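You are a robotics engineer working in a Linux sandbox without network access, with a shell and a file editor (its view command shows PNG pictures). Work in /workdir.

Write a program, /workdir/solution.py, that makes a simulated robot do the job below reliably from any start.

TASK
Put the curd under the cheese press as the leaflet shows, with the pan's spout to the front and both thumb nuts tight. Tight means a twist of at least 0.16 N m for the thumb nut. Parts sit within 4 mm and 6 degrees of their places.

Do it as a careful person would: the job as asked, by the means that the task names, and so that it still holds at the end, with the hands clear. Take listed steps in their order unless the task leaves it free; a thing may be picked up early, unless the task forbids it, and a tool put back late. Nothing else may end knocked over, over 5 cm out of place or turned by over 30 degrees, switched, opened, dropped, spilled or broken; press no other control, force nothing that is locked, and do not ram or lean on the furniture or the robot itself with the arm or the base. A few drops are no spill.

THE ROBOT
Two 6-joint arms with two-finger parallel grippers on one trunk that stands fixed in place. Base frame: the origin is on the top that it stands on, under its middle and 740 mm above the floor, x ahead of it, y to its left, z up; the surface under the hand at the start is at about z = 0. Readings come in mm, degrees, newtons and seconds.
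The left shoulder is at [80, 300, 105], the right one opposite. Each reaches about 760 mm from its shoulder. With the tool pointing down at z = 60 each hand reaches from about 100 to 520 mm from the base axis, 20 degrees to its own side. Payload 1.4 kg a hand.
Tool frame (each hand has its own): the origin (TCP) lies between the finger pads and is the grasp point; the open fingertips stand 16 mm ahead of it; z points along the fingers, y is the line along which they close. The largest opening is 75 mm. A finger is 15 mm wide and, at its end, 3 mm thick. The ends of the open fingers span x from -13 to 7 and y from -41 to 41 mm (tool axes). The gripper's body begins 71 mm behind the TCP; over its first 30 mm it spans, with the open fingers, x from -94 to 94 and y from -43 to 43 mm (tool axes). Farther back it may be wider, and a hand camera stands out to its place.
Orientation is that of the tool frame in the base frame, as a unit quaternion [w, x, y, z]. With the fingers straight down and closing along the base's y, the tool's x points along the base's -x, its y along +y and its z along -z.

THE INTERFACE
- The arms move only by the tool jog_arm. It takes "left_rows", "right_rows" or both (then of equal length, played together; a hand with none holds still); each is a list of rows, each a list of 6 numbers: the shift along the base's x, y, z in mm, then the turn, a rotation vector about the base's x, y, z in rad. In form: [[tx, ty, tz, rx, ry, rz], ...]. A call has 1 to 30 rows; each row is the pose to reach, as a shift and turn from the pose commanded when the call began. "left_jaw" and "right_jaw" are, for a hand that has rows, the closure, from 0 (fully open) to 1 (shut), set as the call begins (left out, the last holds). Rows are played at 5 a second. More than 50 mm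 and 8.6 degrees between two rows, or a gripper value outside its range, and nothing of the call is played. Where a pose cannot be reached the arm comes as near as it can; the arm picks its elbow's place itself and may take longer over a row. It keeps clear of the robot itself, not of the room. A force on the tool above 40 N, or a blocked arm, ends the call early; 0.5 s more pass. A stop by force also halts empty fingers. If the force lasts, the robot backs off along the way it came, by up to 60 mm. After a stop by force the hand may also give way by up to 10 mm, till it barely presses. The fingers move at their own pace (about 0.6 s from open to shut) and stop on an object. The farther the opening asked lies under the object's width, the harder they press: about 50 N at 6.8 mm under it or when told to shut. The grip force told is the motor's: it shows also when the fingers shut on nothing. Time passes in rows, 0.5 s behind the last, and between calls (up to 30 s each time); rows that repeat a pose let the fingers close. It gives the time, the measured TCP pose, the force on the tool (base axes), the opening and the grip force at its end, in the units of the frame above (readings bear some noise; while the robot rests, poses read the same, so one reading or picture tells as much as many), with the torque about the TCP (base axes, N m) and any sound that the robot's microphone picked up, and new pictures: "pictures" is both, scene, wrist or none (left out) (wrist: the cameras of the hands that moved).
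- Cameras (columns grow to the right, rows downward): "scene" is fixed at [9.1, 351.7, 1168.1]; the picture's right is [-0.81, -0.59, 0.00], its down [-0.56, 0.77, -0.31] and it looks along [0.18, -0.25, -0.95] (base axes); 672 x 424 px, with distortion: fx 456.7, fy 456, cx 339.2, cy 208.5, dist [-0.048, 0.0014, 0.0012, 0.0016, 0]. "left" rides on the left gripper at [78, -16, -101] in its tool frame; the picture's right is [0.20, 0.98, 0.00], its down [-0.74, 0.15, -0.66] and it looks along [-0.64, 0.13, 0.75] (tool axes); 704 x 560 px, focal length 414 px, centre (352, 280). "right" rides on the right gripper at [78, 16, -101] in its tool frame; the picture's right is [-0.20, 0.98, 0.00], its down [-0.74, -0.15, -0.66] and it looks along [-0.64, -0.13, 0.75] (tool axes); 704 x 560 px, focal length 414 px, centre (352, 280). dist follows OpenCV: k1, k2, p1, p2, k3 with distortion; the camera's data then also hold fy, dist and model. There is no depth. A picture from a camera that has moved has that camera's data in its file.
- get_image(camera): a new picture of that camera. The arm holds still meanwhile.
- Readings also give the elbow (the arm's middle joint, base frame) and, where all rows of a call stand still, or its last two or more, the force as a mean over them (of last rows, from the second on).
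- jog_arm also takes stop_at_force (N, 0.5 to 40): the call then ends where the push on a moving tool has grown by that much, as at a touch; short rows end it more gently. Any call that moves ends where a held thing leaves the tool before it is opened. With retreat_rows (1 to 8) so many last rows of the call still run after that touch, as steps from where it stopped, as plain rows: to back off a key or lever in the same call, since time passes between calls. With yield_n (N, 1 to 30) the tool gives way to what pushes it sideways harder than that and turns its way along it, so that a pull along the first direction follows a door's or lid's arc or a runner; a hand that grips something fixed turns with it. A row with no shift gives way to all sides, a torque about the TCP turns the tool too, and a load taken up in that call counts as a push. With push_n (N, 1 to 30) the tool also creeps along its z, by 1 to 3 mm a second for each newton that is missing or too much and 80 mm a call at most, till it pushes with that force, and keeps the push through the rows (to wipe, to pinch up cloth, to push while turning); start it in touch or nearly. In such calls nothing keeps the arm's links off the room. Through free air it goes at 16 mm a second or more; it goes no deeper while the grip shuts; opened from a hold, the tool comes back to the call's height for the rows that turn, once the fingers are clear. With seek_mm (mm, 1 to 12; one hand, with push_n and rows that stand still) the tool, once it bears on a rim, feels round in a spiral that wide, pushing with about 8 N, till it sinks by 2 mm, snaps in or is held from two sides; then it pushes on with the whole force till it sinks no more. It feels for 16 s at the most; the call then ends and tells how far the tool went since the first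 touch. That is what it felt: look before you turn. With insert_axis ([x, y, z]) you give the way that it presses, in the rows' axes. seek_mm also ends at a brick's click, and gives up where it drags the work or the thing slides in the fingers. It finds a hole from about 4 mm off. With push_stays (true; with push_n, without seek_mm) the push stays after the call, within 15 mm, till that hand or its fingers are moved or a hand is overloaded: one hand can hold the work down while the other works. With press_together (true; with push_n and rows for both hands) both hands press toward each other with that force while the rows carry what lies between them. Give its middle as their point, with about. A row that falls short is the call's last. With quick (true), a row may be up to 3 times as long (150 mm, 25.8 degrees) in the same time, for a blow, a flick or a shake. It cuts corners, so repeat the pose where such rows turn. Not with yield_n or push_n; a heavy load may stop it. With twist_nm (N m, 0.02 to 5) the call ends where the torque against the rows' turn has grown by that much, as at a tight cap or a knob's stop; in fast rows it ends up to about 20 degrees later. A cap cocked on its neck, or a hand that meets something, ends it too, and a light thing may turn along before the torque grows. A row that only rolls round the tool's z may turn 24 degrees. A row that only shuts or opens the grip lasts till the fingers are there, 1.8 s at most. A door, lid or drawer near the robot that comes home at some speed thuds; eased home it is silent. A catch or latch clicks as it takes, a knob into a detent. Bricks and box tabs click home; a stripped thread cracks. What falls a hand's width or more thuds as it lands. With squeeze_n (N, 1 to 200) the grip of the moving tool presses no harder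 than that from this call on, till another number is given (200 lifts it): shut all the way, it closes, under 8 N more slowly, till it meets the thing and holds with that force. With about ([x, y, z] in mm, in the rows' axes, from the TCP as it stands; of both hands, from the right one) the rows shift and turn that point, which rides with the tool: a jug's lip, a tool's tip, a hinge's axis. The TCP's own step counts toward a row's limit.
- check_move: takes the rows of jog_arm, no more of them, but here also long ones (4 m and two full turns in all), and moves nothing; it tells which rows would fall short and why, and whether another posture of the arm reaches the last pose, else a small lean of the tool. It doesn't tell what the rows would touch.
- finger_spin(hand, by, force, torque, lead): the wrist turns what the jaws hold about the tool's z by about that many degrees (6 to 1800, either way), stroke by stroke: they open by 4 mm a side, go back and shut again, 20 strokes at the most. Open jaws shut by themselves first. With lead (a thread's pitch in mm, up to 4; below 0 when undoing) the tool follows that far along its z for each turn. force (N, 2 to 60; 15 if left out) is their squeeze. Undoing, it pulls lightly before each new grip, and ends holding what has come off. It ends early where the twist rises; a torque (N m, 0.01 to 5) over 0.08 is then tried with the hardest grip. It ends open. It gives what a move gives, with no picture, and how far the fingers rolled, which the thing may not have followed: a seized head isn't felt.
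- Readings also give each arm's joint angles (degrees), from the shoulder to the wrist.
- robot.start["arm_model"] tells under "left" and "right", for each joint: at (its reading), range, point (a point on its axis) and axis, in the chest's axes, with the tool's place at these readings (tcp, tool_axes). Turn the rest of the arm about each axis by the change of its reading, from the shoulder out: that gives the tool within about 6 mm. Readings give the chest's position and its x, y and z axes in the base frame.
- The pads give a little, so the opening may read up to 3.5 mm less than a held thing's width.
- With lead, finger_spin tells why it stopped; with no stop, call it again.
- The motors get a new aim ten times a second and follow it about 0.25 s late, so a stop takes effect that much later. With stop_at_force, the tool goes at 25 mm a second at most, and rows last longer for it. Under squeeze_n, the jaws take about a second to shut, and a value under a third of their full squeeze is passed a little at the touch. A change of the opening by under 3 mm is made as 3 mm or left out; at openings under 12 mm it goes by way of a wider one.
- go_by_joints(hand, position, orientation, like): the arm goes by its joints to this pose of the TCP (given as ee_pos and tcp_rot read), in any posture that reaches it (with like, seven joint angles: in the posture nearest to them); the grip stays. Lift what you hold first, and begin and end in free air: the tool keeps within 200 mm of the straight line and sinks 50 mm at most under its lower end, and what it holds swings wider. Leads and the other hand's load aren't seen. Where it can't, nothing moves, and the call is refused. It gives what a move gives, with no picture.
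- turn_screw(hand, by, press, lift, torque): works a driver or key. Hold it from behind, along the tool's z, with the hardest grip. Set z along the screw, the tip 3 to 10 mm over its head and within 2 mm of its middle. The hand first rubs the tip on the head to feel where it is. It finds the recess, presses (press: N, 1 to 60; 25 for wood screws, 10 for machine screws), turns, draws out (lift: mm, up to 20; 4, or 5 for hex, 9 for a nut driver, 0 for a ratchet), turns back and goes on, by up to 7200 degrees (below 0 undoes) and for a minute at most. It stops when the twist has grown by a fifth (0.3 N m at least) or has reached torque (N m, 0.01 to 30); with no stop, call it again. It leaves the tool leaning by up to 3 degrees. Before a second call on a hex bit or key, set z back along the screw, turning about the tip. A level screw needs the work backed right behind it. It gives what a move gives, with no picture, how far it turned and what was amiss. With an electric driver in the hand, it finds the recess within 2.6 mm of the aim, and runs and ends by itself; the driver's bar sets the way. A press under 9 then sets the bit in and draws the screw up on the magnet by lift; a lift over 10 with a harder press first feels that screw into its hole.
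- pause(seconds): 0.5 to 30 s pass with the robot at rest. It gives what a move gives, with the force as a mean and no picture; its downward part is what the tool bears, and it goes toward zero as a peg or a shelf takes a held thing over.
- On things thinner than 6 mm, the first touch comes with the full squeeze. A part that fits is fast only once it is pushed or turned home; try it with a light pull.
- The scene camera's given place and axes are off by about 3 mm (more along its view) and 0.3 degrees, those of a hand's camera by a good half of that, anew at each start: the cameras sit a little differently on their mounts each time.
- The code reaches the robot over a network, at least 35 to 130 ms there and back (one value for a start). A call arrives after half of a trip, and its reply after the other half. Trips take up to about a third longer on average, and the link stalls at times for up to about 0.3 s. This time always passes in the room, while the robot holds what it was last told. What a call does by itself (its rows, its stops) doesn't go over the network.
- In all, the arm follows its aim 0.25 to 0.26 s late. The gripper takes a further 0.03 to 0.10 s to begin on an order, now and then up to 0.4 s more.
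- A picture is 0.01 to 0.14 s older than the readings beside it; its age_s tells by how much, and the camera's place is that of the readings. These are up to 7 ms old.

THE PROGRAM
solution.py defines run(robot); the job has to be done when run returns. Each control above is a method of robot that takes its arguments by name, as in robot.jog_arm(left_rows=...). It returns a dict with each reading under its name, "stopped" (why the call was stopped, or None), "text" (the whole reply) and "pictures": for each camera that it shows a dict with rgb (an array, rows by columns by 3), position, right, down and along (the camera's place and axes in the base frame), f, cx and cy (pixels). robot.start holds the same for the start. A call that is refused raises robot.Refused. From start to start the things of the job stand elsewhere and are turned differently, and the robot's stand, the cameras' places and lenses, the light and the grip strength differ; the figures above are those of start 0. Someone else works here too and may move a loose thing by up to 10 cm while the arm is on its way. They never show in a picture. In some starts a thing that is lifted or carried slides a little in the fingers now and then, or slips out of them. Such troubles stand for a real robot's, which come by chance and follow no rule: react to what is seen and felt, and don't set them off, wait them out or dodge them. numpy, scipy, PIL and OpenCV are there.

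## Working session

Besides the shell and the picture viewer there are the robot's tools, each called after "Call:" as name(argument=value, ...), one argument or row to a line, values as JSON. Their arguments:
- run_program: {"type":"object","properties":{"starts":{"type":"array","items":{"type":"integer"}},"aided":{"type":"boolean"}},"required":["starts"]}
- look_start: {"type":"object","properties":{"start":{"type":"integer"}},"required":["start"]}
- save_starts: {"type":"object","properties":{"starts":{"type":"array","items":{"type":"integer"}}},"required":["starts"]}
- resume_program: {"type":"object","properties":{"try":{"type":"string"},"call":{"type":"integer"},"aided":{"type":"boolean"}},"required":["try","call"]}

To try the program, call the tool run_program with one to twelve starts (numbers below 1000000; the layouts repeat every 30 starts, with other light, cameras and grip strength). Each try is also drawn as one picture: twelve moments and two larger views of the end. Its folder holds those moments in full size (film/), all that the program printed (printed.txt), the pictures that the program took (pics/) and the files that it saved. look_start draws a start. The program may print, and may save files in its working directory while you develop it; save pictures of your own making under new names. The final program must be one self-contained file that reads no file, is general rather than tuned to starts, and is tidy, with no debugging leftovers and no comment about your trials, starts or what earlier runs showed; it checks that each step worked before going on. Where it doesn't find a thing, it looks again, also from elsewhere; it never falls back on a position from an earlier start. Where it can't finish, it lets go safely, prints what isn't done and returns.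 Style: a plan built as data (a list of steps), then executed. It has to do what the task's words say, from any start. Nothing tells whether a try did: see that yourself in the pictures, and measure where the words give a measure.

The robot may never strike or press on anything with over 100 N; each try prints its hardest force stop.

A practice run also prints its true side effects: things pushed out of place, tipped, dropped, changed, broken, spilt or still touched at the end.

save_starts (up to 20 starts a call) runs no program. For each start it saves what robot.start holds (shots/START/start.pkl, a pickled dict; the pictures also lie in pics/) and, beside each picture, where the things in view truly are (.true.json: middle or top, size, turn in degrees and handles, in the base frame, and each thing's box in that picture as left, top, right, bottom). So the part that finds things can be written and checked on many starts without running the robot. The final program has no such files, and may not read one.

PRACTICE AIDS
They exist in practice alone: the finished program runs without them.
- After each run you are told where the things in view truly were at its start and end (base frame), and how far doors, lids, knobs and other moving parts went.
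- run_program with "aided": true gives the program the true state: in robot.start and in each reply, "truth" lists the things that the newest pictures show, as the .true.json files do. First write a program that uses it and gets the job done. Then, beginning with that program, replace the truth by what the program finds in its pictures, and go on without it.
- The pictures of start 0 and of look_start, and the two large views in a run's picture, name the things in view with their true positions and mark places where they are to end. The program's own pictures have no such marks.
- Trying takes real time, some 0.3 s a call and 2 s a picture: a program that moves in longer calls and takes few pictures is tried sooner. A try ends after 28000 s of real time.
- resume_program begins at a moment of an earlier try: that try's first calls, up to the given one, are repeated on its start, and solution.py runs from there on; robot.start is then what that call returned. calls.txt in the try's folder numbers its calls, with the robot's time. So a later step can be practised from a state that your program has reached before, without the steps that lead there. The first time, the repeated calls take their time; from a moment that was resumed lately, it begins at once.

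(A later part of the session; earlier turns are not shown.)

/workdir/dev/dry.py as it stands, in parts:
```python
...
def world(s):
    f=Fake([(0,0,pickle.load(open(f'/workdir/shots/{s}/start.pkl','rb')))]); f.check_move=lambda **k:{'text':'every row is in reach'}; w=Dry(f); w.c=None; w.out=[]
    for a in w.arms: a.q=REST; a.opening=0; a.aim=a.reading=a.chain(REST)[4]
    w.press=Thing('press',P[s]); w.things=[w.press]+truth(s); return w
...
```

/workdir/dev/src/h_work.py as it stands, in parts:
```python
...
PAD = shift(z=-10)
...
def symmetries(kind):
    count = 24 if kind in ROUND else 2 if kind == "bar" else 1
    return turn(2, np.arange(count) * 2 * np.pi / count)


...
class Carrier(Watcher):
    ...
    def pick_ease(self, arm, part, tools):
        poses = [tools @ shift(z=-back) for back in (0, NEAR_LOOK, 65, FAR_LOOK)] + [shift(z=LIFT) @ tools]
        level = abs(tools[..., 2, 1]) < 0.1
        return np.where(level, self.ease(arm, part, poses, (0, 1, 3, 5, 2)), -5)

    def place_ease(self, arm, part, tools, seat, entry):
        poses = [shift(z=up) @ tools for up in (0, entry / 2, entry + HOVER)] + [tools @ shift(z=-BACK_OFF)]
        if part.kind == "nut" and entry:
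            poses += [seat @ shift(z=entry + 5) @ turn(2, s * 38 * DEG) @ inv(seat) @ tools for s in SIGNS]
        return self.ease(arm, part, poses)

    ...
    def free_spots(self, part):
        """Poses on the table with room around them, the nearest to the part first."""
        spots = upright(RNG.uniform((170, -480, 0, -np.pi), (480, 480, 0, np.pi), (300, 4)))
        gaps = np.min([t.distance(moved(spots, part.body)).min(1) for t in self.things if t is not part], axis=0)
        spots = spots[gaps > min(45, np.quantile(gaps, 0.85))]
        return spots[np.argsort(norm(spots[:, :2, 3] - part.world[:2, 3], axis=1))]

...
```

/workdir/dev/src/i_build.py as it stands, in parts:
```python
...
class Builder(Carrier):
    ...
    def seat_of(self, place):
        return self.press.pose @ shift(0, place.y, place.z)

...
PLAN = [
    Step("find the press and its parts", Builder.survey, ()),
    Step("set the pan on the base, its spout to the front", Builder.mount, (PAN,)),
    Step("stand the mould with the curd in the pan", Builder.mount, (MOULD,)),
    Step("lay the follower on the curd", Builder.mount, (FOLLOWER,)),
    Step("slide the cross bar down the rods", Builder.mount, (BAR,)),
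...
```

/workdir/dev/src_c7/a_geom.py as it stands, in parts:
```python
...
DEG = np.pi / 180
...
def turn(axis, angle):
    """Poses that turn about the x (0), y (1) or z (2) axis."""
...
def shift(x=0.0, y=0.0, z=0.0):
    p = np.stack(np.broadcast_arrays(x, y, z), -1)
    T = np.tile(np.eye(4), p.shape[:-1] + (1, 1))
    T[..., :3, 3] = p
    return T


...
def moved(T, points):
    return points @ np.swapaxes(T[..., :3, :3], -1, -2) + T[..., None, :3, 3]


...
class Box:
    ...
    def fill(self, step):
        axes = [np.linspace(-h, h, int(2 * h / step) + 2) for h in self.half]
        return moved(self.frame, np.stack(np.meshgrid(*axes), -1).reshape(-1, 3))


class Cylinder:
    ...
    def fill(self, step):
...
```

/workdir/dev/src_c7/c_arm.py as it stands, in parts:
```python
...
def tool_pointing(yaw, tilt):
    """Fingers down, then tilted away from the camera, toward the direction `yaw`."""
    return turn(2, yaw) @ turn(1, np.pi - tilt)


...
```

View /workdir/runs/036_start54/film.png

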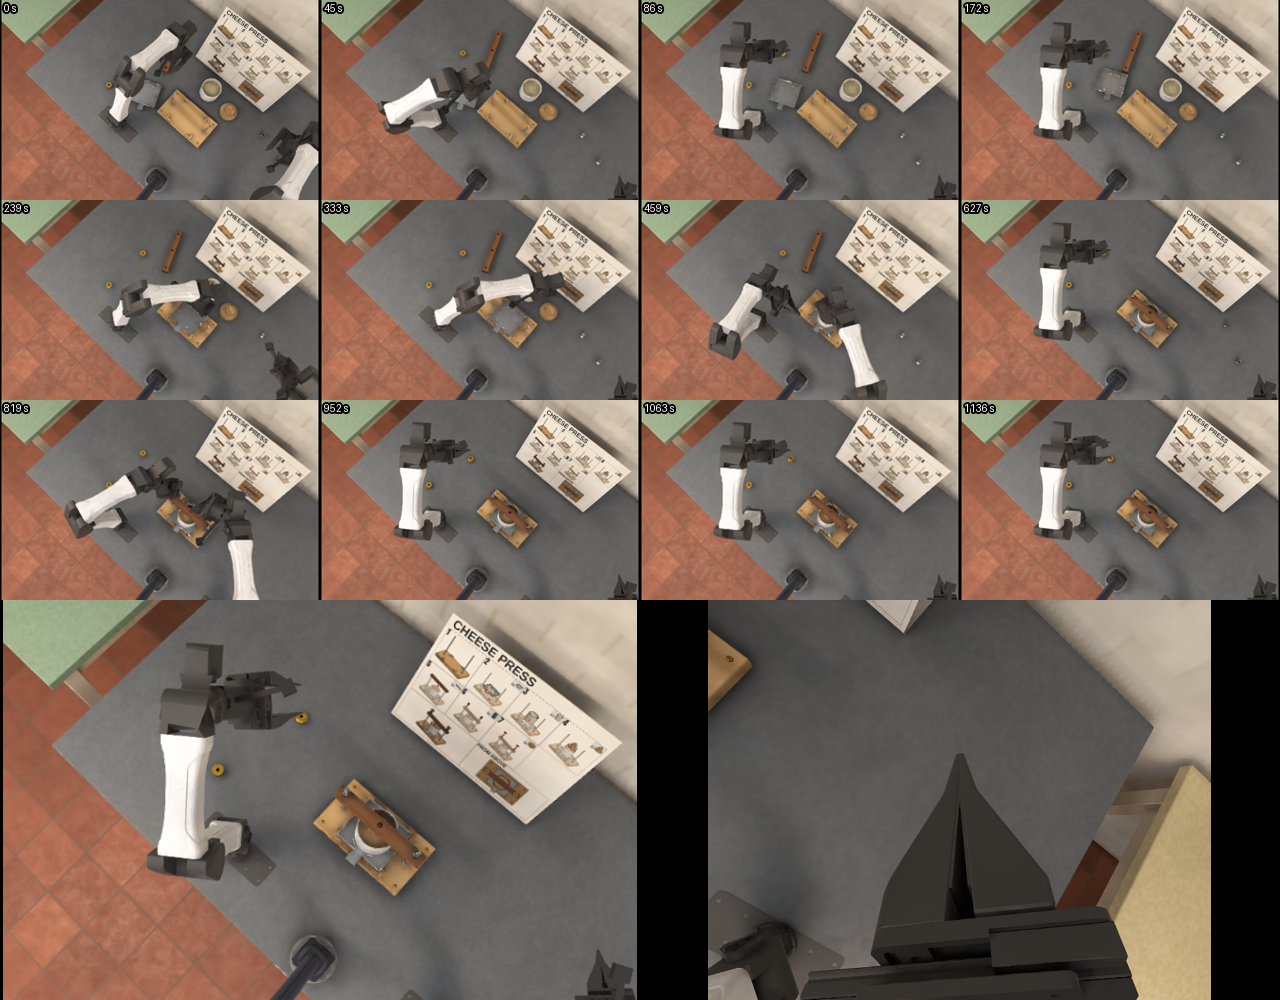

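```bash
cd /workdir/runs; grep -aA60 "STEP start the right thumb nut 0" 036_start54/printed.txt | cut -c1-200 | head -64; echo; grep -aA62 "STEP put the right spring on 0" 036_start49/printed.txt | cut -c1-200; ls 036_start54 | grep dbg0[4-6] | tr '\n' ' '; ls 036_start49 | grep dbg0[2-4] | tr '\n' ' '
```

```text
STEP start the right thumb nut 0 840 423 126
   pick nut left 0.39 tilt 35 [-4.97 -2.87 18.19] [392.97 455.31  -0.03   0.  ]
   look 0.96 [-0.72 -1.72 -1.39 -0.07  0.14 -0.01]
   look 0.95 [-0.56  1.29  0.54  0.01 -0.04  0.01]
   look 0.97 [ 0.46 -1.21  0.64  0.04 -0.07 -0.  ]
   grip 28.9 [ 0.63 -0.66  0.83  0.21  0.01 -0.18] [ 0.8 -0.3  0. ]
   LOST [391.78 454.38  31.74   0.  ] time: 855.6 434
Trouble while trying to start the right thumb nut: the nut has slipped out of the fingers.
   found nut 0.89 1.0 [162.85 463.22  -0.18   0.  ]
   found nut 0.79 0.78 [399.56 407.62   0.     0.  ]
STEP start the right thumb nut 1 902 464 129
   pick nut left 0.39 tilt 35 [-5.54 -1.48 18.19] [399.56 407.62   0.     0.  ]
   look 0.53 [-5.94 -2.65 -2.06 -0.06  0.19 -0.01]
Trouble while trying to start the right thumb nut: the nut is not where it was.
   found nut 0.89 0.95 [162.37 463.6   -0.14   0.  ]
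   found nut 0.79 0.79 [399.82 408.3   -0.04   0.  ]
STEP start the right thumb nut 2 952 495 132
   pick nut left 0.39 tilt 35 [-4.97 -2.87 18.19] [399.82 408.3   -0.04   0.  ]
   look 0.57 [-5.62 -4.24 -2.05 -0.06  0.21 -0.01]
   look 0.46 [-0.14  0.84 -0.65 -0.03  0.05  0.  ]
Trouble while trying to start the right thumb nut: the nut is not where it was.
   found nut 0.89 1.0 [162.53 463.71  -0.13   0.  ]
   found nut 0.79 0.7 [398.79 407.61  -0.03   0.  ]
STEP start the right thumb nut 3 1007 531 135
   pick nut left 0.39 tilt 35 [-4.97 -2.87 18.19] [398.79 407.61  -0.03   0.  ]
   look 0.59 [-4.37 -3.89 -1.86 -0.08  0.19 -0.01]
   look 0.54 [-0.56  1.13 -0.53  0.01  0.    0.  ]
Trouble while trying to start the right thumb nut: the nut is not where it was.
   found nut 0.89 0.99 [162.51 463.14  -0.16   0.  ]
   found nut 0.79 0.77 [399.29 407.58  -0.02   0.  ]
STEP start the right thumb nut 4 1063 567 138
   pick nut left 0.39 tilt 35 [-4.97 -2.87 18.19] [399.29 407.58  -0.02   0.  ]
   look 0.6 [-4.91 -3.91 -1.91 -0.07  0.2  -0.01]
   look 0.44 [-1.18  0.23 -0.93 -0.03  0.02  0.  ]
Trouble while trying to start the right thumb nut: the nut is not where it was.
   found nut 0.89 0.94 [162.43 463.22  -0.14   0.  ]
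   found nut 0.79 0.78 [399.35 407.76   0.02   0.  ]
STEP start the right thumb nut 5 1119 603 140
   pick nut left 0.39 tilt 35 [-4.97 -2.87 18.19] [399.35 407.76   0.02   0.  ]
   look 0.6 [-4.79 -4.26 -2.02 -0.08  0.21 -0.01]
   look 0.46 [-1.65  0.08 -0.77  0.01  0.03  0.  ]
Trouble while trying to start the right thumb nut: the nut is not where it was.
NOT DONE start the right thumb nut
                                                                                                                                                                                                        

STEP put the right spring on 0 532 280 87
   pick spring right 0.8 tilt 30 [-3.54  3.54 25.66] [ 258.35 -509.69   -0.05    0.  ]
   look 0.98 [-1.54  0.08 -0.37  0.01  0.01  0.  ]
   look 0.9 [-0.46 -0.84  0.06 -0.   -0.   -0.01]
   look 0.9 [-0.66  0.95 -0.01 -0.    0.    0.  ]
   grip 16.8 [-0.4   0.9   0.27 -0.27  0.25 -0.06] [ 0.2 -0.1 -0.3]
   hold [0.85 0.77] [-0.24 -1.22  0.54  0.15  0.07  0.  ]
   LOST [ 297.12 -214.33  218.84    1.31] time: 556.5 295
Trouble while trying to put the right spring on: the spring has slipped out of the fingers.
   found nut 0.88 0.76 [269.25 250.37  -0.14   0.  ]
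   found nut 0.86 0.77 [375.   283.94  -0.09   0.  ]
      turns [0.86 0.26 0.3  0.29 0.29 0.31 0.34 0.33 0.32 0.38 0.31 0.35 0.45 0.35 0.3  0.29]
   found spring 0.6 0.86 [ 419.94 -143.26    0.01    0.  ]
      turns [0.85 0.77 0.54 0.53 0.39 0.42 0.35 0.38 0.33 0.27 0.23 0.15 0.27 0.35 0.5  0.73]
   found spring 0.6 0.85 [ 201.34 -537.63   -0.      0.  ]
STEP put the right spring on 1 603 324 97
   pick spring right 0.8 tilt 30 [-2.5   4.33 25.66] [ 201.34 -537.63   -0.      0.  ]
   look 0.34 [ 3.51 12.97 -1.78  0.11  0.02  0.04]
Trouble while trying to put the right spring on: the spring is not where it was.
   found nut 0.88 0.79 [269.38 250.71  -0.26   0.  ]
   found nut 0.86 0.77 [375.21 284.33  -0.2    0.  ]
      turns [0.9  0.4  0.36 0.39 0.4  0.42 0.42 0.33 0.36 0.36 0.36 0.42 0.44 0.43 0.45 0.39]
   found spring 0.57 0.9 [ 420.22 -143.28    0.      0.  ]
      turns [0.85 0.69 0.31 0.42 0.38 0.31 0.27 0.35 0.33 0.23 0.19 0.27 0.23 0.27 0.38 0.69]
   found spring 0.56 0.85 [ 200.46 -537.23    0.     -0.  ]
STEP put the right spring on 2 658 355 105
   pick spring right 0.8 tilt 30 [-3.54  3.54 25.66] [ 200.46 -537.23    0.     -0.  ]
   look 0.32 [ 0.89 10.74 -1.42  0.1   0.02  0.04]
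Trouble while trying to put the right spring on: the spring is not where it was.
   found nut 0.88 0.77 [268.85 250.25  -0.12   0.  ]
   found nut 0.87 0.73 [374.77 283.83  -0.05   0.  ]
      turns [0.91 0.37 0.39 0.32 0.35 0.37 0.34 0.32 0.32 0.33 0.27 0.34 0.46 0.48 0.43 0.42]
   found spring 0.63 0.91 [ 420.01 -143.76    0.03    0.  ]
      turns [0.85 0.77 0.58 0.5  0.42 0.38 0.38 0.46 0.42 0.31 0.19 0.23 0.23 0.42 0.42 0.69]
   found spring 0.58 0.85 [ 202.12 -538.69   -0.      0.  ]
STEP put the right spring on 3 712 386 115
   pick spring right 0.8 tilt 30 [-1.29  4.83 25.66] [ 202.12 -538.69   -0.      0.  ]
   look 0.12 [ 5.59 12.4  -1.78  0.1   0.02  0.05]
Trouble while trying to put the right spring on: the spring is not where it was.
   found nut 0.87 0.81 [268.99 250.81  -0.33   0.  ]
   found nut 0.85 0.79 [374.88 284.95  -0.24   0.  ]
      turns [0.95 0.3  0.33 0.33 0.34 0.38 0.39 0.39 0.31 0.28 0.33 0.45 0.5  0.41 0.47 0.43]
   found spring 0.62 0.95 [ 419.34 -143.      0.01    0.  ]
      turns [0.92 0.77 0.58 0.5  0.39 0.45 0.45 0.38 0.33 0.35 0.23 0.27 0.35 0.38 0.58 0.73]
   found spring 0.57 0.92 [ 202.27 -538.84   -0.      0.  ]
STEP put the right spring on 4 767 417 124
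   pick spring right 0.75 tilt 35 [-2.87  4.97 25.19] [ 202.27 -538.84   -0.      0.  ]
   look 0.34 [-3.21 -4.19  0.48 -0.04  0.   -0.02]
Trouble while trying to put the right spring on: the spring is not where it was.
   found nut 0.88 0.74 [269.55 250.45  -0.17   0.  ]
   found nut 0.86 0.74 [375.47 284.22  -0.13   0.  ]
      turns [0.73 0.96 0.65 0.5  0.43 0.38 0.37 0.26 0.37 0.15 0.23 0.27 0.27 0.5  0.54 1.  ]
   found spring 0.6 1.0 [ 221.29 -541.53    8.3     2.94]
      turns [0.95 0.35 0.3  0.32 0.32 0.37 0.41 0.37 0.31 0.3  0.41 0.5  0.52 0.47 0.43 0.37]
   found spring 0.59 0.95 [ 419.18 -143.87    0.03    0.  ]
STEP put the right spring on 5 830 450 133
   pick spring right 0.8 tilt 30 [-1.29 -4.83 25.66] [ 419.18 -143.87    0.03    0.  ]
   look 0.96 [ 0.34 -0.73 -0.26  0.    0.01 -0.  ]
   look 0.91 [ 0.4  -0.34 -0.1   0.01  0.   -0.  ]
   look 0.78 [-0.23 -1.15 -0.51 -0.01  0.   -0.01]
   grip 16.8 [-0.3  -1.28 -1.35 -0.17  0.21  0.19] [-0.1 -0.2  0.3]
   hold [0.71 0.62] [ 0.15  0.65  0.77 -0.1  -0.01  0.  ]
   hold [0.74 0.71] [ 0.33 -0.04 -0.07  0.05  0.07  0.  ]
dbg0401align.jpg dbg0404align.jpg dbg0420end.jpg dbg0426confirm.jpg dbg0429confirm.jpg dbg0432confirm.jpg dbg0467confirm.jpg dbg0498confirm.jpg dbg0501confirm.jpg dbg0534confirm.jpg dbg0537confirm.jpg dbg0570confirm.jpg dbg0573confirm.jpg dbg0606confirm.jpg dbg0609confirm.jpg dbg0201end.jpg dbg0237confirm.jpg dbg0240confirm.jpg dbg0244confirm.jpg dbg0247hold.jpg dbg0250hold.jpg dbg0257align.jpg dbg0260align.jpg dbg0276end.jpg dbg0283confirm.jpg dbg0286confirm.jpg dbg0289confirm.jpg dbg0292hold.jpg dbg0327confirm.jpg dbg0358confirm.jpg dbg0389confirm.jpg dbg0421confirm.jpg dbg0454confirm.jpg dbg0457confirm.jpg dbg0460confirm.jpg dbg0463hold.jpg dbg0466hold.jpg dbg0471align.jpg dbg0474align.jpg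 dbg0488end.jpg dbg0494confirm.jpg dbg0497confirm.jpg 
```

```bash
cd /workdir/dev; cat > /tmp/m.py <<'E'
import cv2,sys,numpy as np
ims=[cv2.imread('/workdir/runs/'+f) for f in sys.argv[1:]]
ims=[cv2.resize(i,None,fx=.6,fy=.6,interpolation=cv2.INTER_AREA) for i in ims]
W=max(i.shape[1] for i in ims); ims=[np.pad(i,((0,0),(0,W-i.shape[1]),(0,0))) for i in ims]
if len(ims)%2: ims.append(0*ims[0])
cv2.imwrite('/workdir/dev/v.png',np.vstack([np.hstack(ims[k:k+2]) for k in range(0,len(ims),2)]))
E
cp /tmp/m.py mm.py; python mm.py 036_start54/dbg0498confirm.jpg 036_start54/dbg0501confirm.jpg 036_start49/dbg0327confirm.jpg 036_start49/dbg0421confirm.jpg; grep -aA30 "STEP put the left spring on 0" ../runs/036_start49/printed.txt | cut -c1-200
```

```text
STEP put the left spring on 0 914 491 141
   pick spring right 0.36 tilt 102 [-9.78 -0.    7.92] [ 221.29 -541.53    8.3     2.94]
   look 0.73 [ 0.11  0.49  1.18 -1.07 -0.01 -0.01]
   look 0.71 [ 0.05  0.11 -0.84 -0.14  0.01  0.01]
   look 0.69 [ 0.04  0.13  0.22 -0.23 -0.   -0.  ]
   grip 16.8 [-0.64  0.35  0.17 -0.06  0.24  0.54] [-0.3  0.4  0.2]
   hold [0.83 0.73] [-0.16  1.   -0.66 -0.2  -0.05 -0.  ]
   hold [0.99 0.91] [ 0.01 -0.16 -0.1  -0.12  0.   -0.  ]
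   align {'mou': 0.92, 'bar': 0.9, 'fol': 0.83, 'pan': 0.88, 'spr': 0.67, 'pre': 0.9} [ 0.74 -1.11  0.73 -0.3  -0.11  0.05] [array([-0.63,  1.07, -0.76]), array([-0.02, -0.65, -1.37])]
   align {'mou': 0.9, 'bar': 0.91, 'fol': 0.9, 'pan': 0.86, 'spr': 0.66, 'pre': 0.89} [ 0.23 -0.23 -0.1  -0.22  0.23  0.02] [array([-0.33,  1.28, -1.25]), array([-0.  , -0.74, -1.32])]
      over [ 0.57 -0.49  2.8   0.16 -0.03  0.03] [0.7 0.4 0.1]
      down [ 0.75  0.55 -6.95  0.24 -0.03  0.12] [-0.7 -0.5 -0.1]
      down [ 0.13 -0.32 15.28  0.16 -0.02  0.03] [ 0.2 -0.7  0.2]
      down [ 0.59  0.09 -0.24  0.23 -0.03  0.12] [-0.3 -0.2  0. ]
      play [3.68 3.74]
   sits {'mou': 0.87, 'bar': 0.95, 'fol': 0.85, 'pan': 0.86, 'spr': 0.83, 'pre': 0.91} [  -1.38    0.09    0.06    0.26    0.12 -165.25]
STEP start the right thumb nut 0 994 538 147
   pick nut right 0.38 tilt 35 [-1.48 -5.54 18.19] [269.55 250.45  -0.17   0.  ]
   look 0.96 [-1.56  0.94 -3.37 -0.25  0.09 -0.02]
   look 0.93 [ 0.4   0.17 -0.04 -0.02  0.01 -0.  ]
   look 0.96 [ 0.43  0.09 -0.1  -0.01 -0.02 -0.  ]
   grip 28.1 [ 0.08  0.39 -1.48  0.13 -0.43  0.43] [-0.5 -0.9  0.3]
   LOST [269.87 254.13  32.48  -0.  ] time: 1016.0 550
Trouble while trying to start the right thumb nut: the nut has slipped out of the fingers.
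   found nut 0.89 0.91 [273.53 250.65  -0.17   0.  ]
   found nut 0.87 0.88 [374.97 284.45  -0.1    0.  ]
STEP start the right thumb nut 1 1068 581 150
   pick nut right 0.38 tilt 35 [-1.48 -5.54 18.19] [273.53 250.65  -0.17   0.  ]
   look 0.98 [-0.74  0.84 -3.26 -0.25  0.09 -0.02]
   look 0.92 [-0.01  0.14  0.   -0.02  0.01  0.  ]
   look 0.97 [ 0.26  0.01  0.01 -0.02  0.01 -0.  ]
```

View /workdir/dev/v.png

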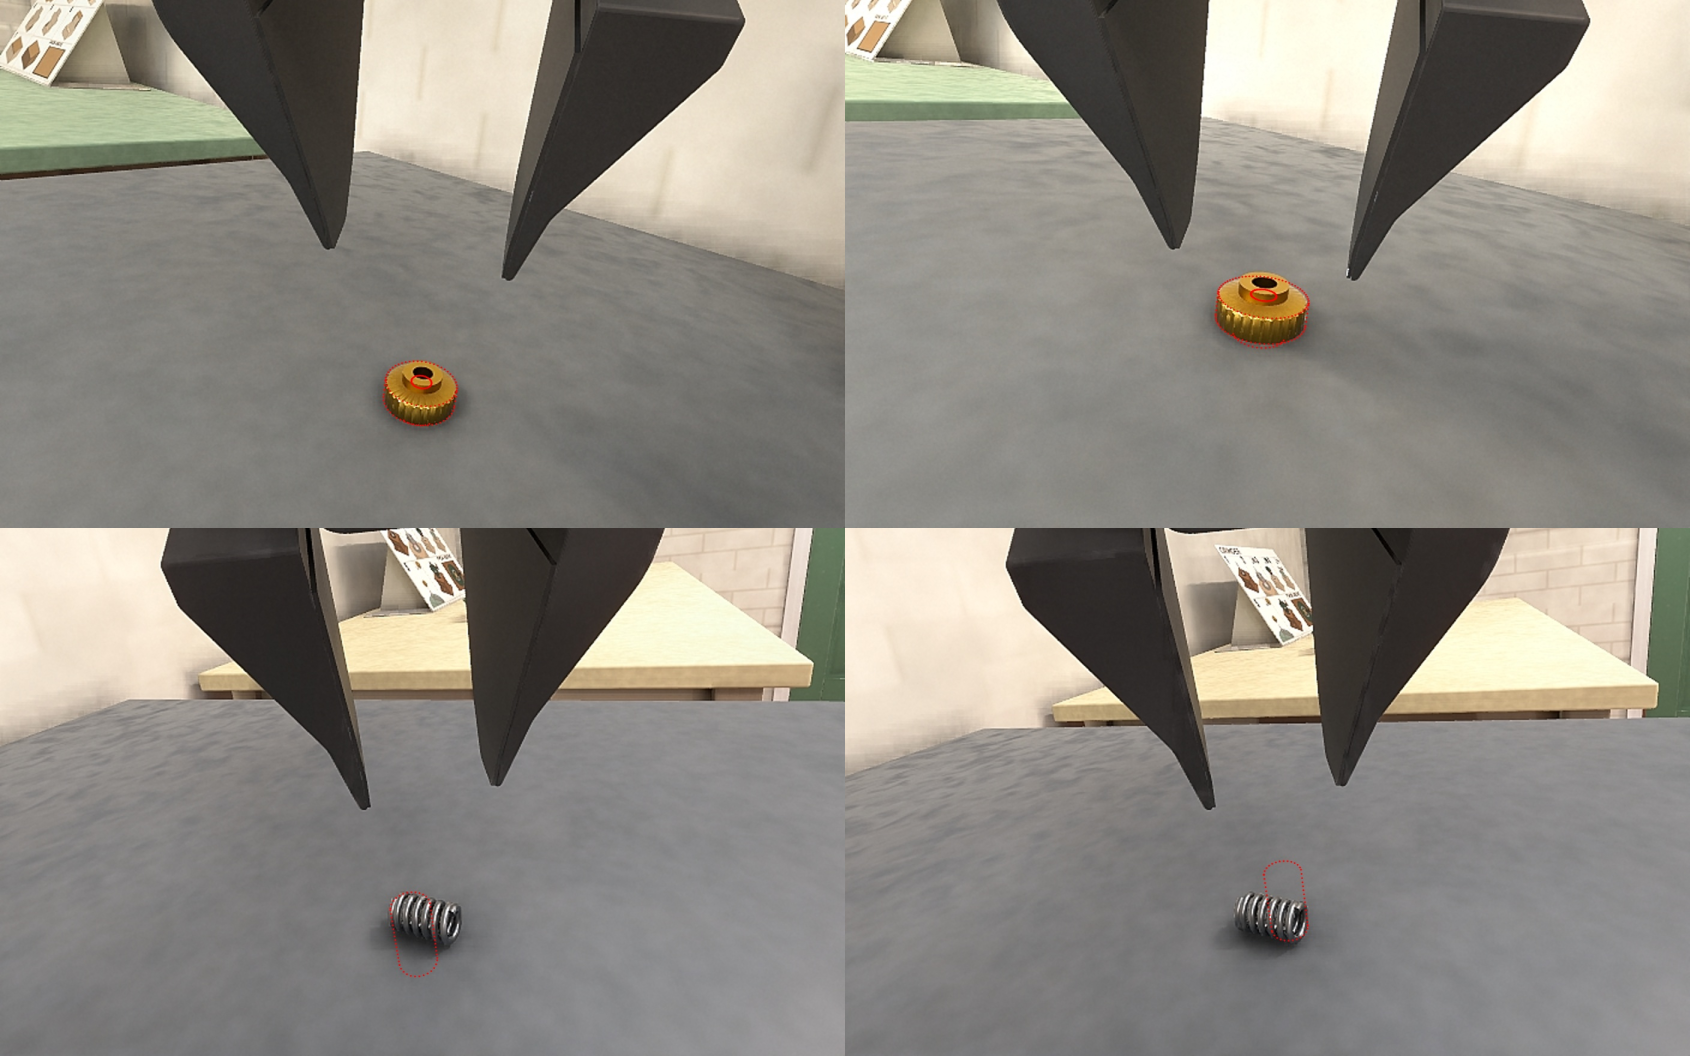

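```bash
cd /workdir/dev; cat > t74.py <<'E'
import glob,re,collections,numpy as np
S=collections.defaultdict(list)
for f in sorted(glob.glob('/workdir/runs/03[356]*/printed.txt')):
    k=None
    for l in open(f,errors='ignore'):
        t=l.split()
        if t[:1]==['pick']: k=t[1]; n=0
        if t[:1]==['look']: S[k,n].append(float(t[1])); n+=1
for k in sorted(S): print(k,len(S[k]),np.sort(S[k])[:16],np.median(S[k]))
E
python t74.py
cat > t75.py <<'E'
from dry import *
w=world(24)
for st in PLAN[1:7]:
    p=st.arguments[0]; t=[t for t in w.things if t.kind==p.kind and not t.place][0]; t.pose=w.seat_of(p); t.place=p
part=[t for t in w.things if t.kind=='nut'][0]
def tipped(a):
    T=turn(1,a*DEG); b=moved(T,np.vstack([s.fill(2) for s in part.solids])); return shift(-(b[:,0].min()+b[:,0].max())/2,0,-b[:,2].min())@T
sp=w.free_spots(part)[:40]; sym=symmetries('nut')
for th,z in ((135,4),(138,4),(142,4),(146,4),(150,4),(-135,4),(-138,4),(-142,4),(-146,4),(-150,4)):
    g=shift(z=z)@tool_pointing(0,th*DEG)@PAD
    a=np.array([max(w.pick_ease(arm,part,s@tipped(180)@sym@g).max() for arm in w.arms) for s in sp])
    print(th,'pick',np.quantile(a,[0,.1,.25,.5,1]),end=' ')
    for lean in (90,98,102):
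        b=np.array([max(w.place_ease(arm,part,s@tipped(lean)@sym@g,None,0).max() for arm in w.arms) for s in sp]); print(lean,np.quantile(b,[.5,.8,1]),end=' ')
    print()
for th in (50,60,70,-50,-60,-70):
    g=shift(z=9.5)@tool_pointing(0,th*DEG)@PAD
    a=np.array([max(w.pick_ease(arm,part,s@tipped(90)@sym@g).max() for arm in w.arms) for s in sp])
    print(th,'pick',np.quantile(a,[0,.1,.25,.5,1]),end=' ')
    for lean in (20,30,35):
        b=np.array([max(w.place_ease(arm,part,s@tipped(lean)@sym@g,None,0).max() for arm in w.arms) for s in sp]); print(lean,np.quantile(b,[.5,.8,1]),end=' ')
    print()
E
python t75.py
```

```text
('bar', 0) 24 [0.98 0.99 0.99 1.   1.   1.   1.   1.   1.   1.   1.   1.   1.   1.
 1.   1.  ] 1.0
('bar', 1) 24 [0.   0.33 0.84 0.85 0.87 0.93 0.93 0.98 0.98 1.   1.   1.   1.   1.
 1.   1.  ] 1.0
('bar', 2) 22 [0.86 0.87 0.87 0.88 0.92 0.94 0.94 0.94 0.94 0.95 0.95 0.95 0.96 0.97
 0.97 0.98] 0.95
('follower', 0) 22 [0.81 0.83 0.83 0.84 0.84 0.85 0.85 0.86 0.86 0.87 0.88 0.89 0.89 0.89
 0.9  0.9 ] 0.885
('follower', 1) 22 [0.72 0.77 0.83 0.83 0.85 0.87 0.88 0.88 0.88 0.89 0.89 0.89 0.9  0.9
 0.9  0.9 ] 0.89
('follower', 2) 22 [0.7  0.71 0.71 0.72 0.73 0.74 0.74 0.75 0.79 0.8  0.8  0.81 0.82 0.84
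 0.84 0.84] 0.805
('mould', 0) 22 [0.78 0.82 0.85 0.86 0.87 0.87 0.89 0.91 0.91 0.92 0.92 0.93 0.96 0.97
 0.97 0.97] 0.925
('mould', 1) 22 [0.07 0.81 0.85 0.86 0.86 0.87 0.88 0.88 0.88 0.88 0.91 0.91 0.91 0.92
 0.92 0.92] 0.91
('mould', 2) 20 [0.76 0.81 0.81 0.83 0.87 0.87 0.9  0.9  0.9  0.92 0.92 0.92 0.92 0.93
 0.93 0.94] 0.92
('nut', 0) 41 [0.48 0.49 0.49 0.5  0.5  0.52 0.53 0.57 0.59 0.6  0.6  0.77 0.77 0.84
 0.85 0.86] 0.88
('nut', 1) 34 [0.44 0.46 0.46 0.54 0.7  0.85 0.86 0.86 0.87 0.88 0.88 0.89 0.89 0.89
 0.89 0.9 ] 0.9
('nut', 2) 30 [0.9  0.91 0.91 0.92 0.92 0.93 0.93 0.93 0.94 0.95 0.95 0.95 0.95 0.95
 0.95 0.95] 0.95
('pan', 0) 24 [0.75 0.77 0.78 0.79 0.79 0.8  0.8  0.8  0.83 0.86 0.88 0.88 0.88 0.88
 0.89 0.89] 0.88
('pan', 1) 24 [0.75 0.78 0.79 0.79 0.8  0.8  0.8  0.81 0.84 0.84 0.84 0.84 0.84 0.85
 0.85 0.85] 0.84
('pan', 2) 24 [0.64 0.66 0.66 0.67 0.72 0.74 0.74 0.75 0.75 0.75 0.77 0.79 0.8  0.8
 0.8  0.8 ] 0.795
('spring', 0) 71 [0.12 0.28 0.32 0.33 0.33 0.34 0.34 0.35 0.39 0.42 0.6  0.61 0.63 0.64
 0.66 0.68] 0.83
('spring', 1) 51 [0.   0.   0.   0.31 0.35 0.41 0.57 0.57 0.61 0.62 0.64 0.67 0.7  0.71
 0.71 0.72] 0.85
('spring', 2) 42 [0.4  0.61 0.62 0.63 0.63 0.65 0.66 0.67 0.69 0.7  0.72 0.73 0.73 0.73
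 0.74 0.75] 0.78
135 pick [-0.95 -0.7  -0.53 -0.43 -0.3 ] 90 [-0.37  0.55  0.55] 98 [-0.07  0.82  0.82] 102 [0.07 0.87 0.87] 
138 pick [-0.85 -0.68 -0.5  -0.4  -0.3 ] 90 [-0.36  0.27  0.27] 98 [-0.27  0.81  0.82] 102 [-0.11  0.86  0.86] 
142 pick [-0.64 -0.64 -0.51 -0.43 -0.3 ] 90 [-0.49 -0.15 -0.15] 98 [-0.37  0.81  0.81] 102 [-0.23  0.85  0.85] 
146 pick [-0.12 -0.12 -0.12 -0.12 -0.12] 90 [-0.63 -0.42 -0.31] 98 [-0.42  0.36  0.36] 102 [-0.33  0.84  0.84] 
150 pick [0.4 0.4 0.4 0.4 0.4] 90 [-0.64 -0.4  -0.32] 98 [-0.45 -0.01 -0.01] 102 [-0.37  0.4   0.41] 
-135 pick [-1.47 -0.33  0.21  0.21  0.21] 90 [-0.56 -0.39 -0.3 ] 98 [-0.3  -0.07 -0.07] 102 [-0.08  0.48  0.49] 
-138 pick [-1.06 -0.36  0.37  0.37  0.37] 90 [-0.49 -0.39 -0.3 ] 98 [-0.46 -0.34 -0.31] 102 [-0.28  0.09  0.09] 
-142 pick [-0.61 -0.35  0.38  0.38  0.38] 90 [-0.45 -0.37 -0.3 ] 98 [-0.58 -0.36 -0.3 ] 102 [-0.43 -0.35 -0.31] 
-146 pick [-0.4  -0.16  0.4   0.4   0.4 ] 90 [-0.48 -0.35 -0.3 ] 98 [-0.63 -0.37 -0.32] 102 [-0.55 -0.4  -0.32] 
-150 pick [-0.3   0.03  0.41  0.41  0.41] 90 [-0.55 -0.35 -0.31] 98 [-0.53 -0.35 -0.31] 102 [-0.53 -0.42 -0.31] 
50 pick [-4.52 -2.84 -1.6  -1.03 -0.33] 20 [0.39 0.55 0.55] 30 [0.41 0.64 0.64] 35 [0.52 0.68 0.68] 
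60 pick [-4.56 -2.14 -1.5  -0.35  0.75] 20 [0.06 0.51 0.51] 30 [0.36 0.59 0.59] 35 [0.37 0.63 0.63] 
70 pick [-4.79 -2.13 -0.79  0.06  0.83] 20 [-0.72 -0.54 -0.38] 30 [0.04 0.56 0.56] 35 [0.07 0.59 0.59] 
-50 pick [-4.94 -4.04 -2.65 -1.74  0.73] 20 [0.23 0.54 0.54] 30 [0.66 0.67 0.67] 35 [0.7 0.7 0.7] 
-60 pick [-4.45 -3.74 -2.04 -0.91  0.76] 20 [-0.45 -0.33 -0.3 ] 30 [0.16 0.58 0.59] 35 [0.43 0.66 0.66] 
-70 pick [-4.28 -2.95 -1.24  0.    0.81] 20 [-0.58 -0.39 -0.3 ] 30 [-0.48 -0.37 -0.3 ] 35 [-0.11 -0.05 -0.05] 
```

```bash
cd /workdir/runs; grep -aA62 "STEP put the left spring on 0" 036_start43/printed.txt | grep -av "turns\|found nut" | cut -c1-170; echo; grep -aA16 "STEP stand the mould with the curd in the pan 0" 036_start55/printed.txt | cut -c1-200; grep -a -B4 LOST 036_start5[46]/printed.txt | cut -c1-150 | grep -av look
```

```text
STEP put the left spring on 0 534 270 83
   relay -5.0 0.13 [ 171.87 -382.83    0.     -1.88]
   pick spring right 0.13 tilt 20 [-0.   -3.42 26.4 ] [  96.   -410.87    0.01   -0.  ]
   look 0.98 [-1.81  3.51  0.04  0.06  0.    0.01]
   relay -5.0 -0.03 [ 197.72 -383.22    0.      3.06]
   pick spring right -0.03 tilt 20 [ 0.89 -3.3  26.4 ] [  94.19 -407.36    0.05    0.  ]
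   look 1.0 [-1.16  0.25 -0.04  0.04  0.01  0.01]
   look 0.72 [-0.26  0.16 -0.02  0.02  0.01  0.  ]
   look 0.66 [ 0.01 -0.11  0.05  0.01 -0.01 -0.  ]
   grip 17.1 [ 0.35  0.16 -0.25  0.06  0.23 -0.06] [ 0.3 -0.4  0.1]
   OOR ["ed as far as the arm can: row 3 (row 3: the arm would meet the robot's body; short by 13.0 mm and 0.0 degrees)"] 406
Trouble while trying to put the left spring on: the right arm was stopped: it came as near as it can.
   hold [0.32 0.24] [-0.04 -0.16  0.06  0.07 -0.02  0.  ]
   found spring 0.65 1.0 [ 180.35 -477.44   -0.02    0.  ]
STEP put the left spring on 1 641 444 108
   pick spring right 0.8 tilt 30 [-1.29  4.83 25.66] [ 180.35 -477.44   -0.02    0.  ]
   look 0.83 [-1.32  6.18 -1.32  0.1   0.08  0.02]
   look 0.8 [-0.98  0.45 -0.63  0.02  0.02  0.  ]
   look 0.73 [-0.75  0.5  -0.57  0.02  0.02  0.  ]
   grip 17.1 [-1.05  1.23 -0.36 -0.16 -0.13  0.12] [0.  0.6 0.4]
   hold [0.86 0.79] [ 1.63 -1.21  2.26  0.24  0.13 -0.  ]
   LOST [ 312.44 -379.42  106.15    0.82] time: 664.3 457
Trouble while trying to put the left spring on: the spring has slipped out of the fingers.
   found spring 0.67 0.94 [ 255.94 -404.38   -0.02   -0.  ]
STEP put the left spring on 2 705 485 115
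   pick spring right 0.8 tilt 30 [-3.54  3.54 25.66] [ 255.94 -404.38   -0.02   -0.  ]
   look 0.81 [-4.33  4.31 -1.31  0.03  0.11  0.01]
   look 0.7 [-1.37  0.25 -0.79  0.01  0.04  0.  ]
   look 0.73 [-0.17  0.6  -0.49  0.    0.02  0.  ]
   grip 17.1 [-0.3   1.05 -0.23  0.05  0.23  0.27] [-0.1 -0.3  0.2]
   hold [0.81 0.7 ] [ 0.53 -1.49  2.48  0.24  0.14 -0.  ]
   LOST [ 350.39 -175.88  176.52    1.18] time: 731.0 499
Trouble while trying to put the left spring on: the spring has slipped out of the fingers.
   found spring 0.35 0.77 [ 362.65 -294.26    8.28    1.67]
STEP put the left spring on 3 772 527 122
   pick spring right 0.4 tilt 78 [-9.78  0.   22.08] [ 362.65 -294.26    8.28    1.67]
   look 0.77 [ 0.11 -0.04 -1.12  0.52  0.    0.  ]
   look 0.64 [ 0.28  0.12 -1.23  0.06  0.01  0.  ]
   look 0.67 [ 0.03  0.52  0.36  0.05 -0.    0.01]
   grip 16.7 [ 0.3   0.9   0.77  0.17 -0.21  0.24] [-0.4  0.6  0.3]
   hold [0.78 0.7 ] [ 0.39  0.44 -0.12  0.02  0.08 -0.  ]
   hold [0.78 0.7 ] [ 0.57  0.09 -1.18  0.05  0.22 -0.  ]
   align {'mou': 0.89, 'bar': 0.86, 'fol': 0.92, 'pan': 0.94, 'spr': 0.67, 'pre': 0.89} [1.39 0.73 4.8  0.3  0.16 0.06] [array([-4.92,  0.58,  0.08]), array([ 0.48, -2.56
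   align {'mou': 0.92, 'bar': 0.87, 'fol': 0.81, 'pan': 0.93, 'spr': 0.68, 'pre': 0.86} [0.59 0.51 0.39 0.13 0.11 0.01] [array([-5.2 ,  1.07,  0.23]), array([ 0.32, -2.8 
      over [-0.12 -0.45  2.99 -0.06  0.25  0.01] [0.1 0.2 1. ]
      down [-0.28 -0.19 -6.56  0.49  0.02  0.03] [ 0.4 -0.2 -0.4]
      down [ 0.26 -0.18 18.82  0.64 -0.09  0.  ] [ 0.2 -0.3  0.5]
      down [ 0.02 -0.39  5.69  0.57 -0.08  0.09] [ 0.4 -0.2  0.7]
      down [-0.25 -0.05 -3.25  0.33 -0.06  0.04] [-0.2  0.7 -0.1]
      play [4.17 2.64]
   sits {'mou': 0.8, 'bar': 0.92, 'fol': 0.75, 'pan': 0.93, 'spr': 0.7, 'pre': 0.92} [ 0.09  0.83  0.82  0.72 -0.42 15.14]
STEP start the right thumb nut 0 858 572 129
   pick nut right 0.35 tilt 40 [-1.66 -6.21 17.66] [225.75 308.77  -0.4    0.  ]
   look 0.88 [ 0.41 -0.9  -5.81 -0.45  0.13 -0.04]

STEP stand the mould with the curd in the pan 0 215 91 50
   pick mould left 1.0 tilt 25 [-33.75 -27.77  82.06] [445.7  -57.4    0.23   0.  ]
   look 0.91 [-2.02 -1.27 -1.41 -0.03  0.38 -0.02]
   look 0.86 [-0.2   0.76 -0.22 -0.12  0.03  0.01]
Trouble while trying to stand the mould with the curd in the pan: the left hand does not get down to the mould.
   found mould 0.72 0.81 [445.98 -57.07  -0.28   0.  ]
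   found bar 0.84 0.78 [427.8  209.16   1.15   0.39]
   found follower 0.89 0.76 [ 133.58 -123.04    0.97    0.  ]
   found nut 0.9 0.86 [253.51 468.27  -0.04   0.  ]
   found nut 0.85 0.66 [418.82 404.79  -0.07   0.  ]
      turns [0.95 0.31 0.38 0.33 0.32 0.33 0.36 0.43 0.37 0.37 0.33 0.31 0.34 0.39 0.38 0.35]
   found spring 0.67 0.95 [ 204.72 -287.83   -0.     -0.  ]
      turns [1.   0.3  0.3  0.26 0.31 0.43 0.49 0.39 0.4  0.34 0.36 0.29 0.34 0.32 0.32 0.31]
   found spring 0.58 1.0 [193.27  84.55   0.07  -0.  ]
STEP stand the mould with the curd in the pan 1 280 132 67
   pick mould right 0.98 tilt 25 [ 18.09 -39.79  82.06] [445.98 -57.07  -0.28   0.  ]
   look 0.91 [-1.56 -0.59 -1.05 -0.03  0.07  0.  ]
036_start54/printed.txt-   grip 2.7 [-0.91 -0.16 -0.5  -0.32 -0.08 -0.07] [0.2 0.1 1.2]
036_start54/printed.txt-   hold [0.85 0.83] [-0.47 -0.7  -0.62 -0.89 -1.2   0.8 ]
036_start54/printed.txt:   LOST [344.57 306.55  62.14   0.43] time: 139.3 55
--
036_start54/printed.txt-   grip 17.0 [-1.07 -0.03 -0.91 -0.09  0.21  0.07] [-0.3 -0.6 -0.7]
036_start54/printed.txt-   hold [0.61 0.66] [ 0.22 -0.33  2.12  0.54 -0.08  0.  ]
036_start54/printed.txt:   LOST [338.65 -42.94 210.57   0.79] time: 581.3 285
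--
036_start54/printed.txt-   grip 28.9 [ 0.63 -0.66  0.83  0.21  0.01 -0.18] [ 0.8 -0.3  0. ]
036_start54/printed.txt:   LOST [391.78 454.38  31.74   0.  ] time: 855.6 434
--
036_start56/printed.txt-   grip 2.7 [ 0.01 -1.33 -1.69 -0.18 -0.06 -0.12] [-1.3  1.1  2.7]
036_start56/printed.txt:   LOST [244.13 321.02  31.39   0.41] time: 131.9 54
--
036_start56/printed.txt-   grip 40.5 [ 0.07  0.49  0.9  -0.06  0.12  0.37] [-1.   1.6  1.1]
036_start56/printed.txt-   hold [0.91 0.83] [-0.3  -0.42  0.27  0.09  0.29 -0.  ]
036_start56/printed.txt:   LOST [416.4  -98.61 135.52   0.03] time: 385.6 185
```

```bash
cd /workdir/dev; cat t63.py; python t63.py 036_start55 96 106 | cut -c1-260; python t63.py 036_start43 400 412 | cut -c1-260; ls ../runs/036_start55 | grep dbg0[01] | head -20 | tr '\n' ' '; ls ../runs/036_start43 | grep dbg04 | tr '\n' ' '
```

```text
from lib import *
log=pickle.load(open(f'/workdir/runs/{sys.argv[1]}/log.pkl','rb'))
for i in range(int(sys.argv[2]),int(sys.argv[3])):
    n,k,o=log[i]
    if n=='check_move':
        if log[i+1][0]!='check_move': print(i,o['text'][:150])
    elif n=='jog_arm':
        key=[a for a in k if 'rows' in a][0]; h=key[:-5]; r=np.array(k[key]); print(i,h[0],len(r),r[-1],o[h+'_ee_pos'],np.delete(o[h+'_joint angles'],2),o[h+'_ft_force'],o['stopped'] or '',o[h+'_opening'])
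    else: print(i,n)
96 every row is in reach
97 l 8 [ 18.38 -21.96 -59.29  -0.     0.01  -0.  ] [393.7, -89.1, 133.3] [49.2 38.  54.3 57.5 89.9  1.7] [-0.3, 0.1, -1.2]  21.8
98 get_image
99 l 6 [ 10.21 -10.2  -31.59  -0.    -0.    -0.  ] [404.2, -100.5, 103.8] [49.2 41.2 55.8 52.6 89.9  1.7] [0.2, -0.9, 0.2]  21.8
100 l 2 [ 0.61  0.07 -3.81 -0.   -0.   -0.  ] [405.3, -101.3, 101.1] [49.1 41.3 56.3 51.8 89.9  1.7] [-0.4, -0.1, 0.1]  21.8
101 l 2 [-0.16  0.59 -1.88 -0.   -0.   -0.  ] [405.0, -99.5, 89.5] [49.  41.3 58.7 50.1 89.8  1.4] [-1.8, 2.0, 0.7]  21.8
102 l 4 [ 0.  0.  0.  0. -0.  0.] [404.7, -99.8, 89.9] [49.  41.3 58.7 50.  89.8  1.4] [-0.5, -0.3, 0.5]  21.8
103 l 10 [-29.9   32.73  93.5    0.     0.     0.01] [376.9, -68.1, 183.4] [49.1 33.8 49.4 66.7 89.8  1.5] [0.5, -0.4, 0.0]  21.8
104 l 16 [ 30.72 239.29 101.96  -0.56   0.45   1.28] [406.1, 171.0, 286.1] [ 7.8  7.4 66.4 76.  73.  50. ] [-0.4, 0.1, 0.3]  21.8
105 l 16 [-85.49 152.58  70.68  -0.76   0.23   1.23] [321.2, 324.3, 359.3] [-35.2 -19.5  83.5  85.2  55.3  99.4] [0.8, 0.2, 0.3]  21.8
400 r 8 [-10.55  30.31 -55.76   0.05   0.01   0.  ] [105.7, -421.2, 68.7] [-73.1   0.6 124.8  76.   88.1   4. ] [-0.6, -1.0, -0.5]  34.1
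401 get_image
402 r 6 [ -3.81  11.44 -33.15   0.     0.     0.  ] [101.5, -411.1, 36.5] [-73.4   1.2 132.   67.7  88.2   3.7] [0.1, 0.1, 0.0]  34.1
403 r 2 [-0.27 -0.   -2.63 -0.    0.01 -0.  ] [100.7, -411.4, 33.0] [-73.4   1.6 132.4  66.9  88.4   3.8] [0.0, 0.2, 0.1]  34.1
404 get_image
405 r 4 [ 0.  0.  0. -0. -0.  0.] [100.4, -411.3, 32.4] [-73.5   2.  132.4  66.9  88.5   3.9] [0.3, -0.4, 0.1]  17.1
406 r 7 [-0.1   0.31 35.03  0.    0.   -0.  ] [100.3, -410.0, 42.6] [-73.5   0.6 131.2  69.5  88.5   3.9] [0.1, 0.4, -0.6]  17.1
407 r 14 [ 16.67 -43.53  77.41  -0.05  -0.02  -0.  ] [117.2, -454.8, 120.8] [-72.7   2.2 109.1  86.6  88.3   4.8] [-0.4, -1.1, 0.5]  17.1
408 r 22 [ 65.15 -20.48 -60.91   0.04   0.03   1.56] [183.1, -474.5, 61.0] [-35.6   7.6 117.8  69.2 104.  -44.9] [0.3, -0.1, 0.0]  17.1
409 get_image
410 r 6 [ -0.18  -0.17 -22.13   0.     0.     0.  ] [183.5, -474.6, 39.3] [-35.5   9.6 120.9  64.1 104.  -45. ] [-0.3, -1.4, 0.2]  17.1
411 r 2 [-0.99  0.34 -1.74  0.    0.01  0.  ] [181.2, -473.6, 37.2] [-35.5   9.7 121.5  63.8 104.2 -45.4] [0.5, -0.5, -0.1]  17.1
dbg0044confirm.jpg dbg0047confirm.jpg dbg0051confirm.jpg dbg0054hold.jpg dbg0060hold.jpg dbg0067align.jpg dbg0070align.jpg dbg0074align.jpg dbg0086end.jpg dbg0095confirm.jpg dbg0098confirm.jpg dbg0135confirm.jpg dbg0138confirm.jpg dbg0142confirm.jpg dbg0145hold.jpg dbg0148hold.jpg dbg0156align.jpg dbg0164align.jpg dbg0174end.jpg dbg0185confirm.jpg dbg0401confirm.jpg dbg0404confirm.jpg dbg0409hold.jpg dbg0447confirm.jpg dbg0450confirm.jpg dbg0453confirm.jpg dbg0456hold.jpg dbg0488confirm.jpg dbg0491confirm.jpg dbg0494confirm.jpg dbg0497hold.jpg 
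```

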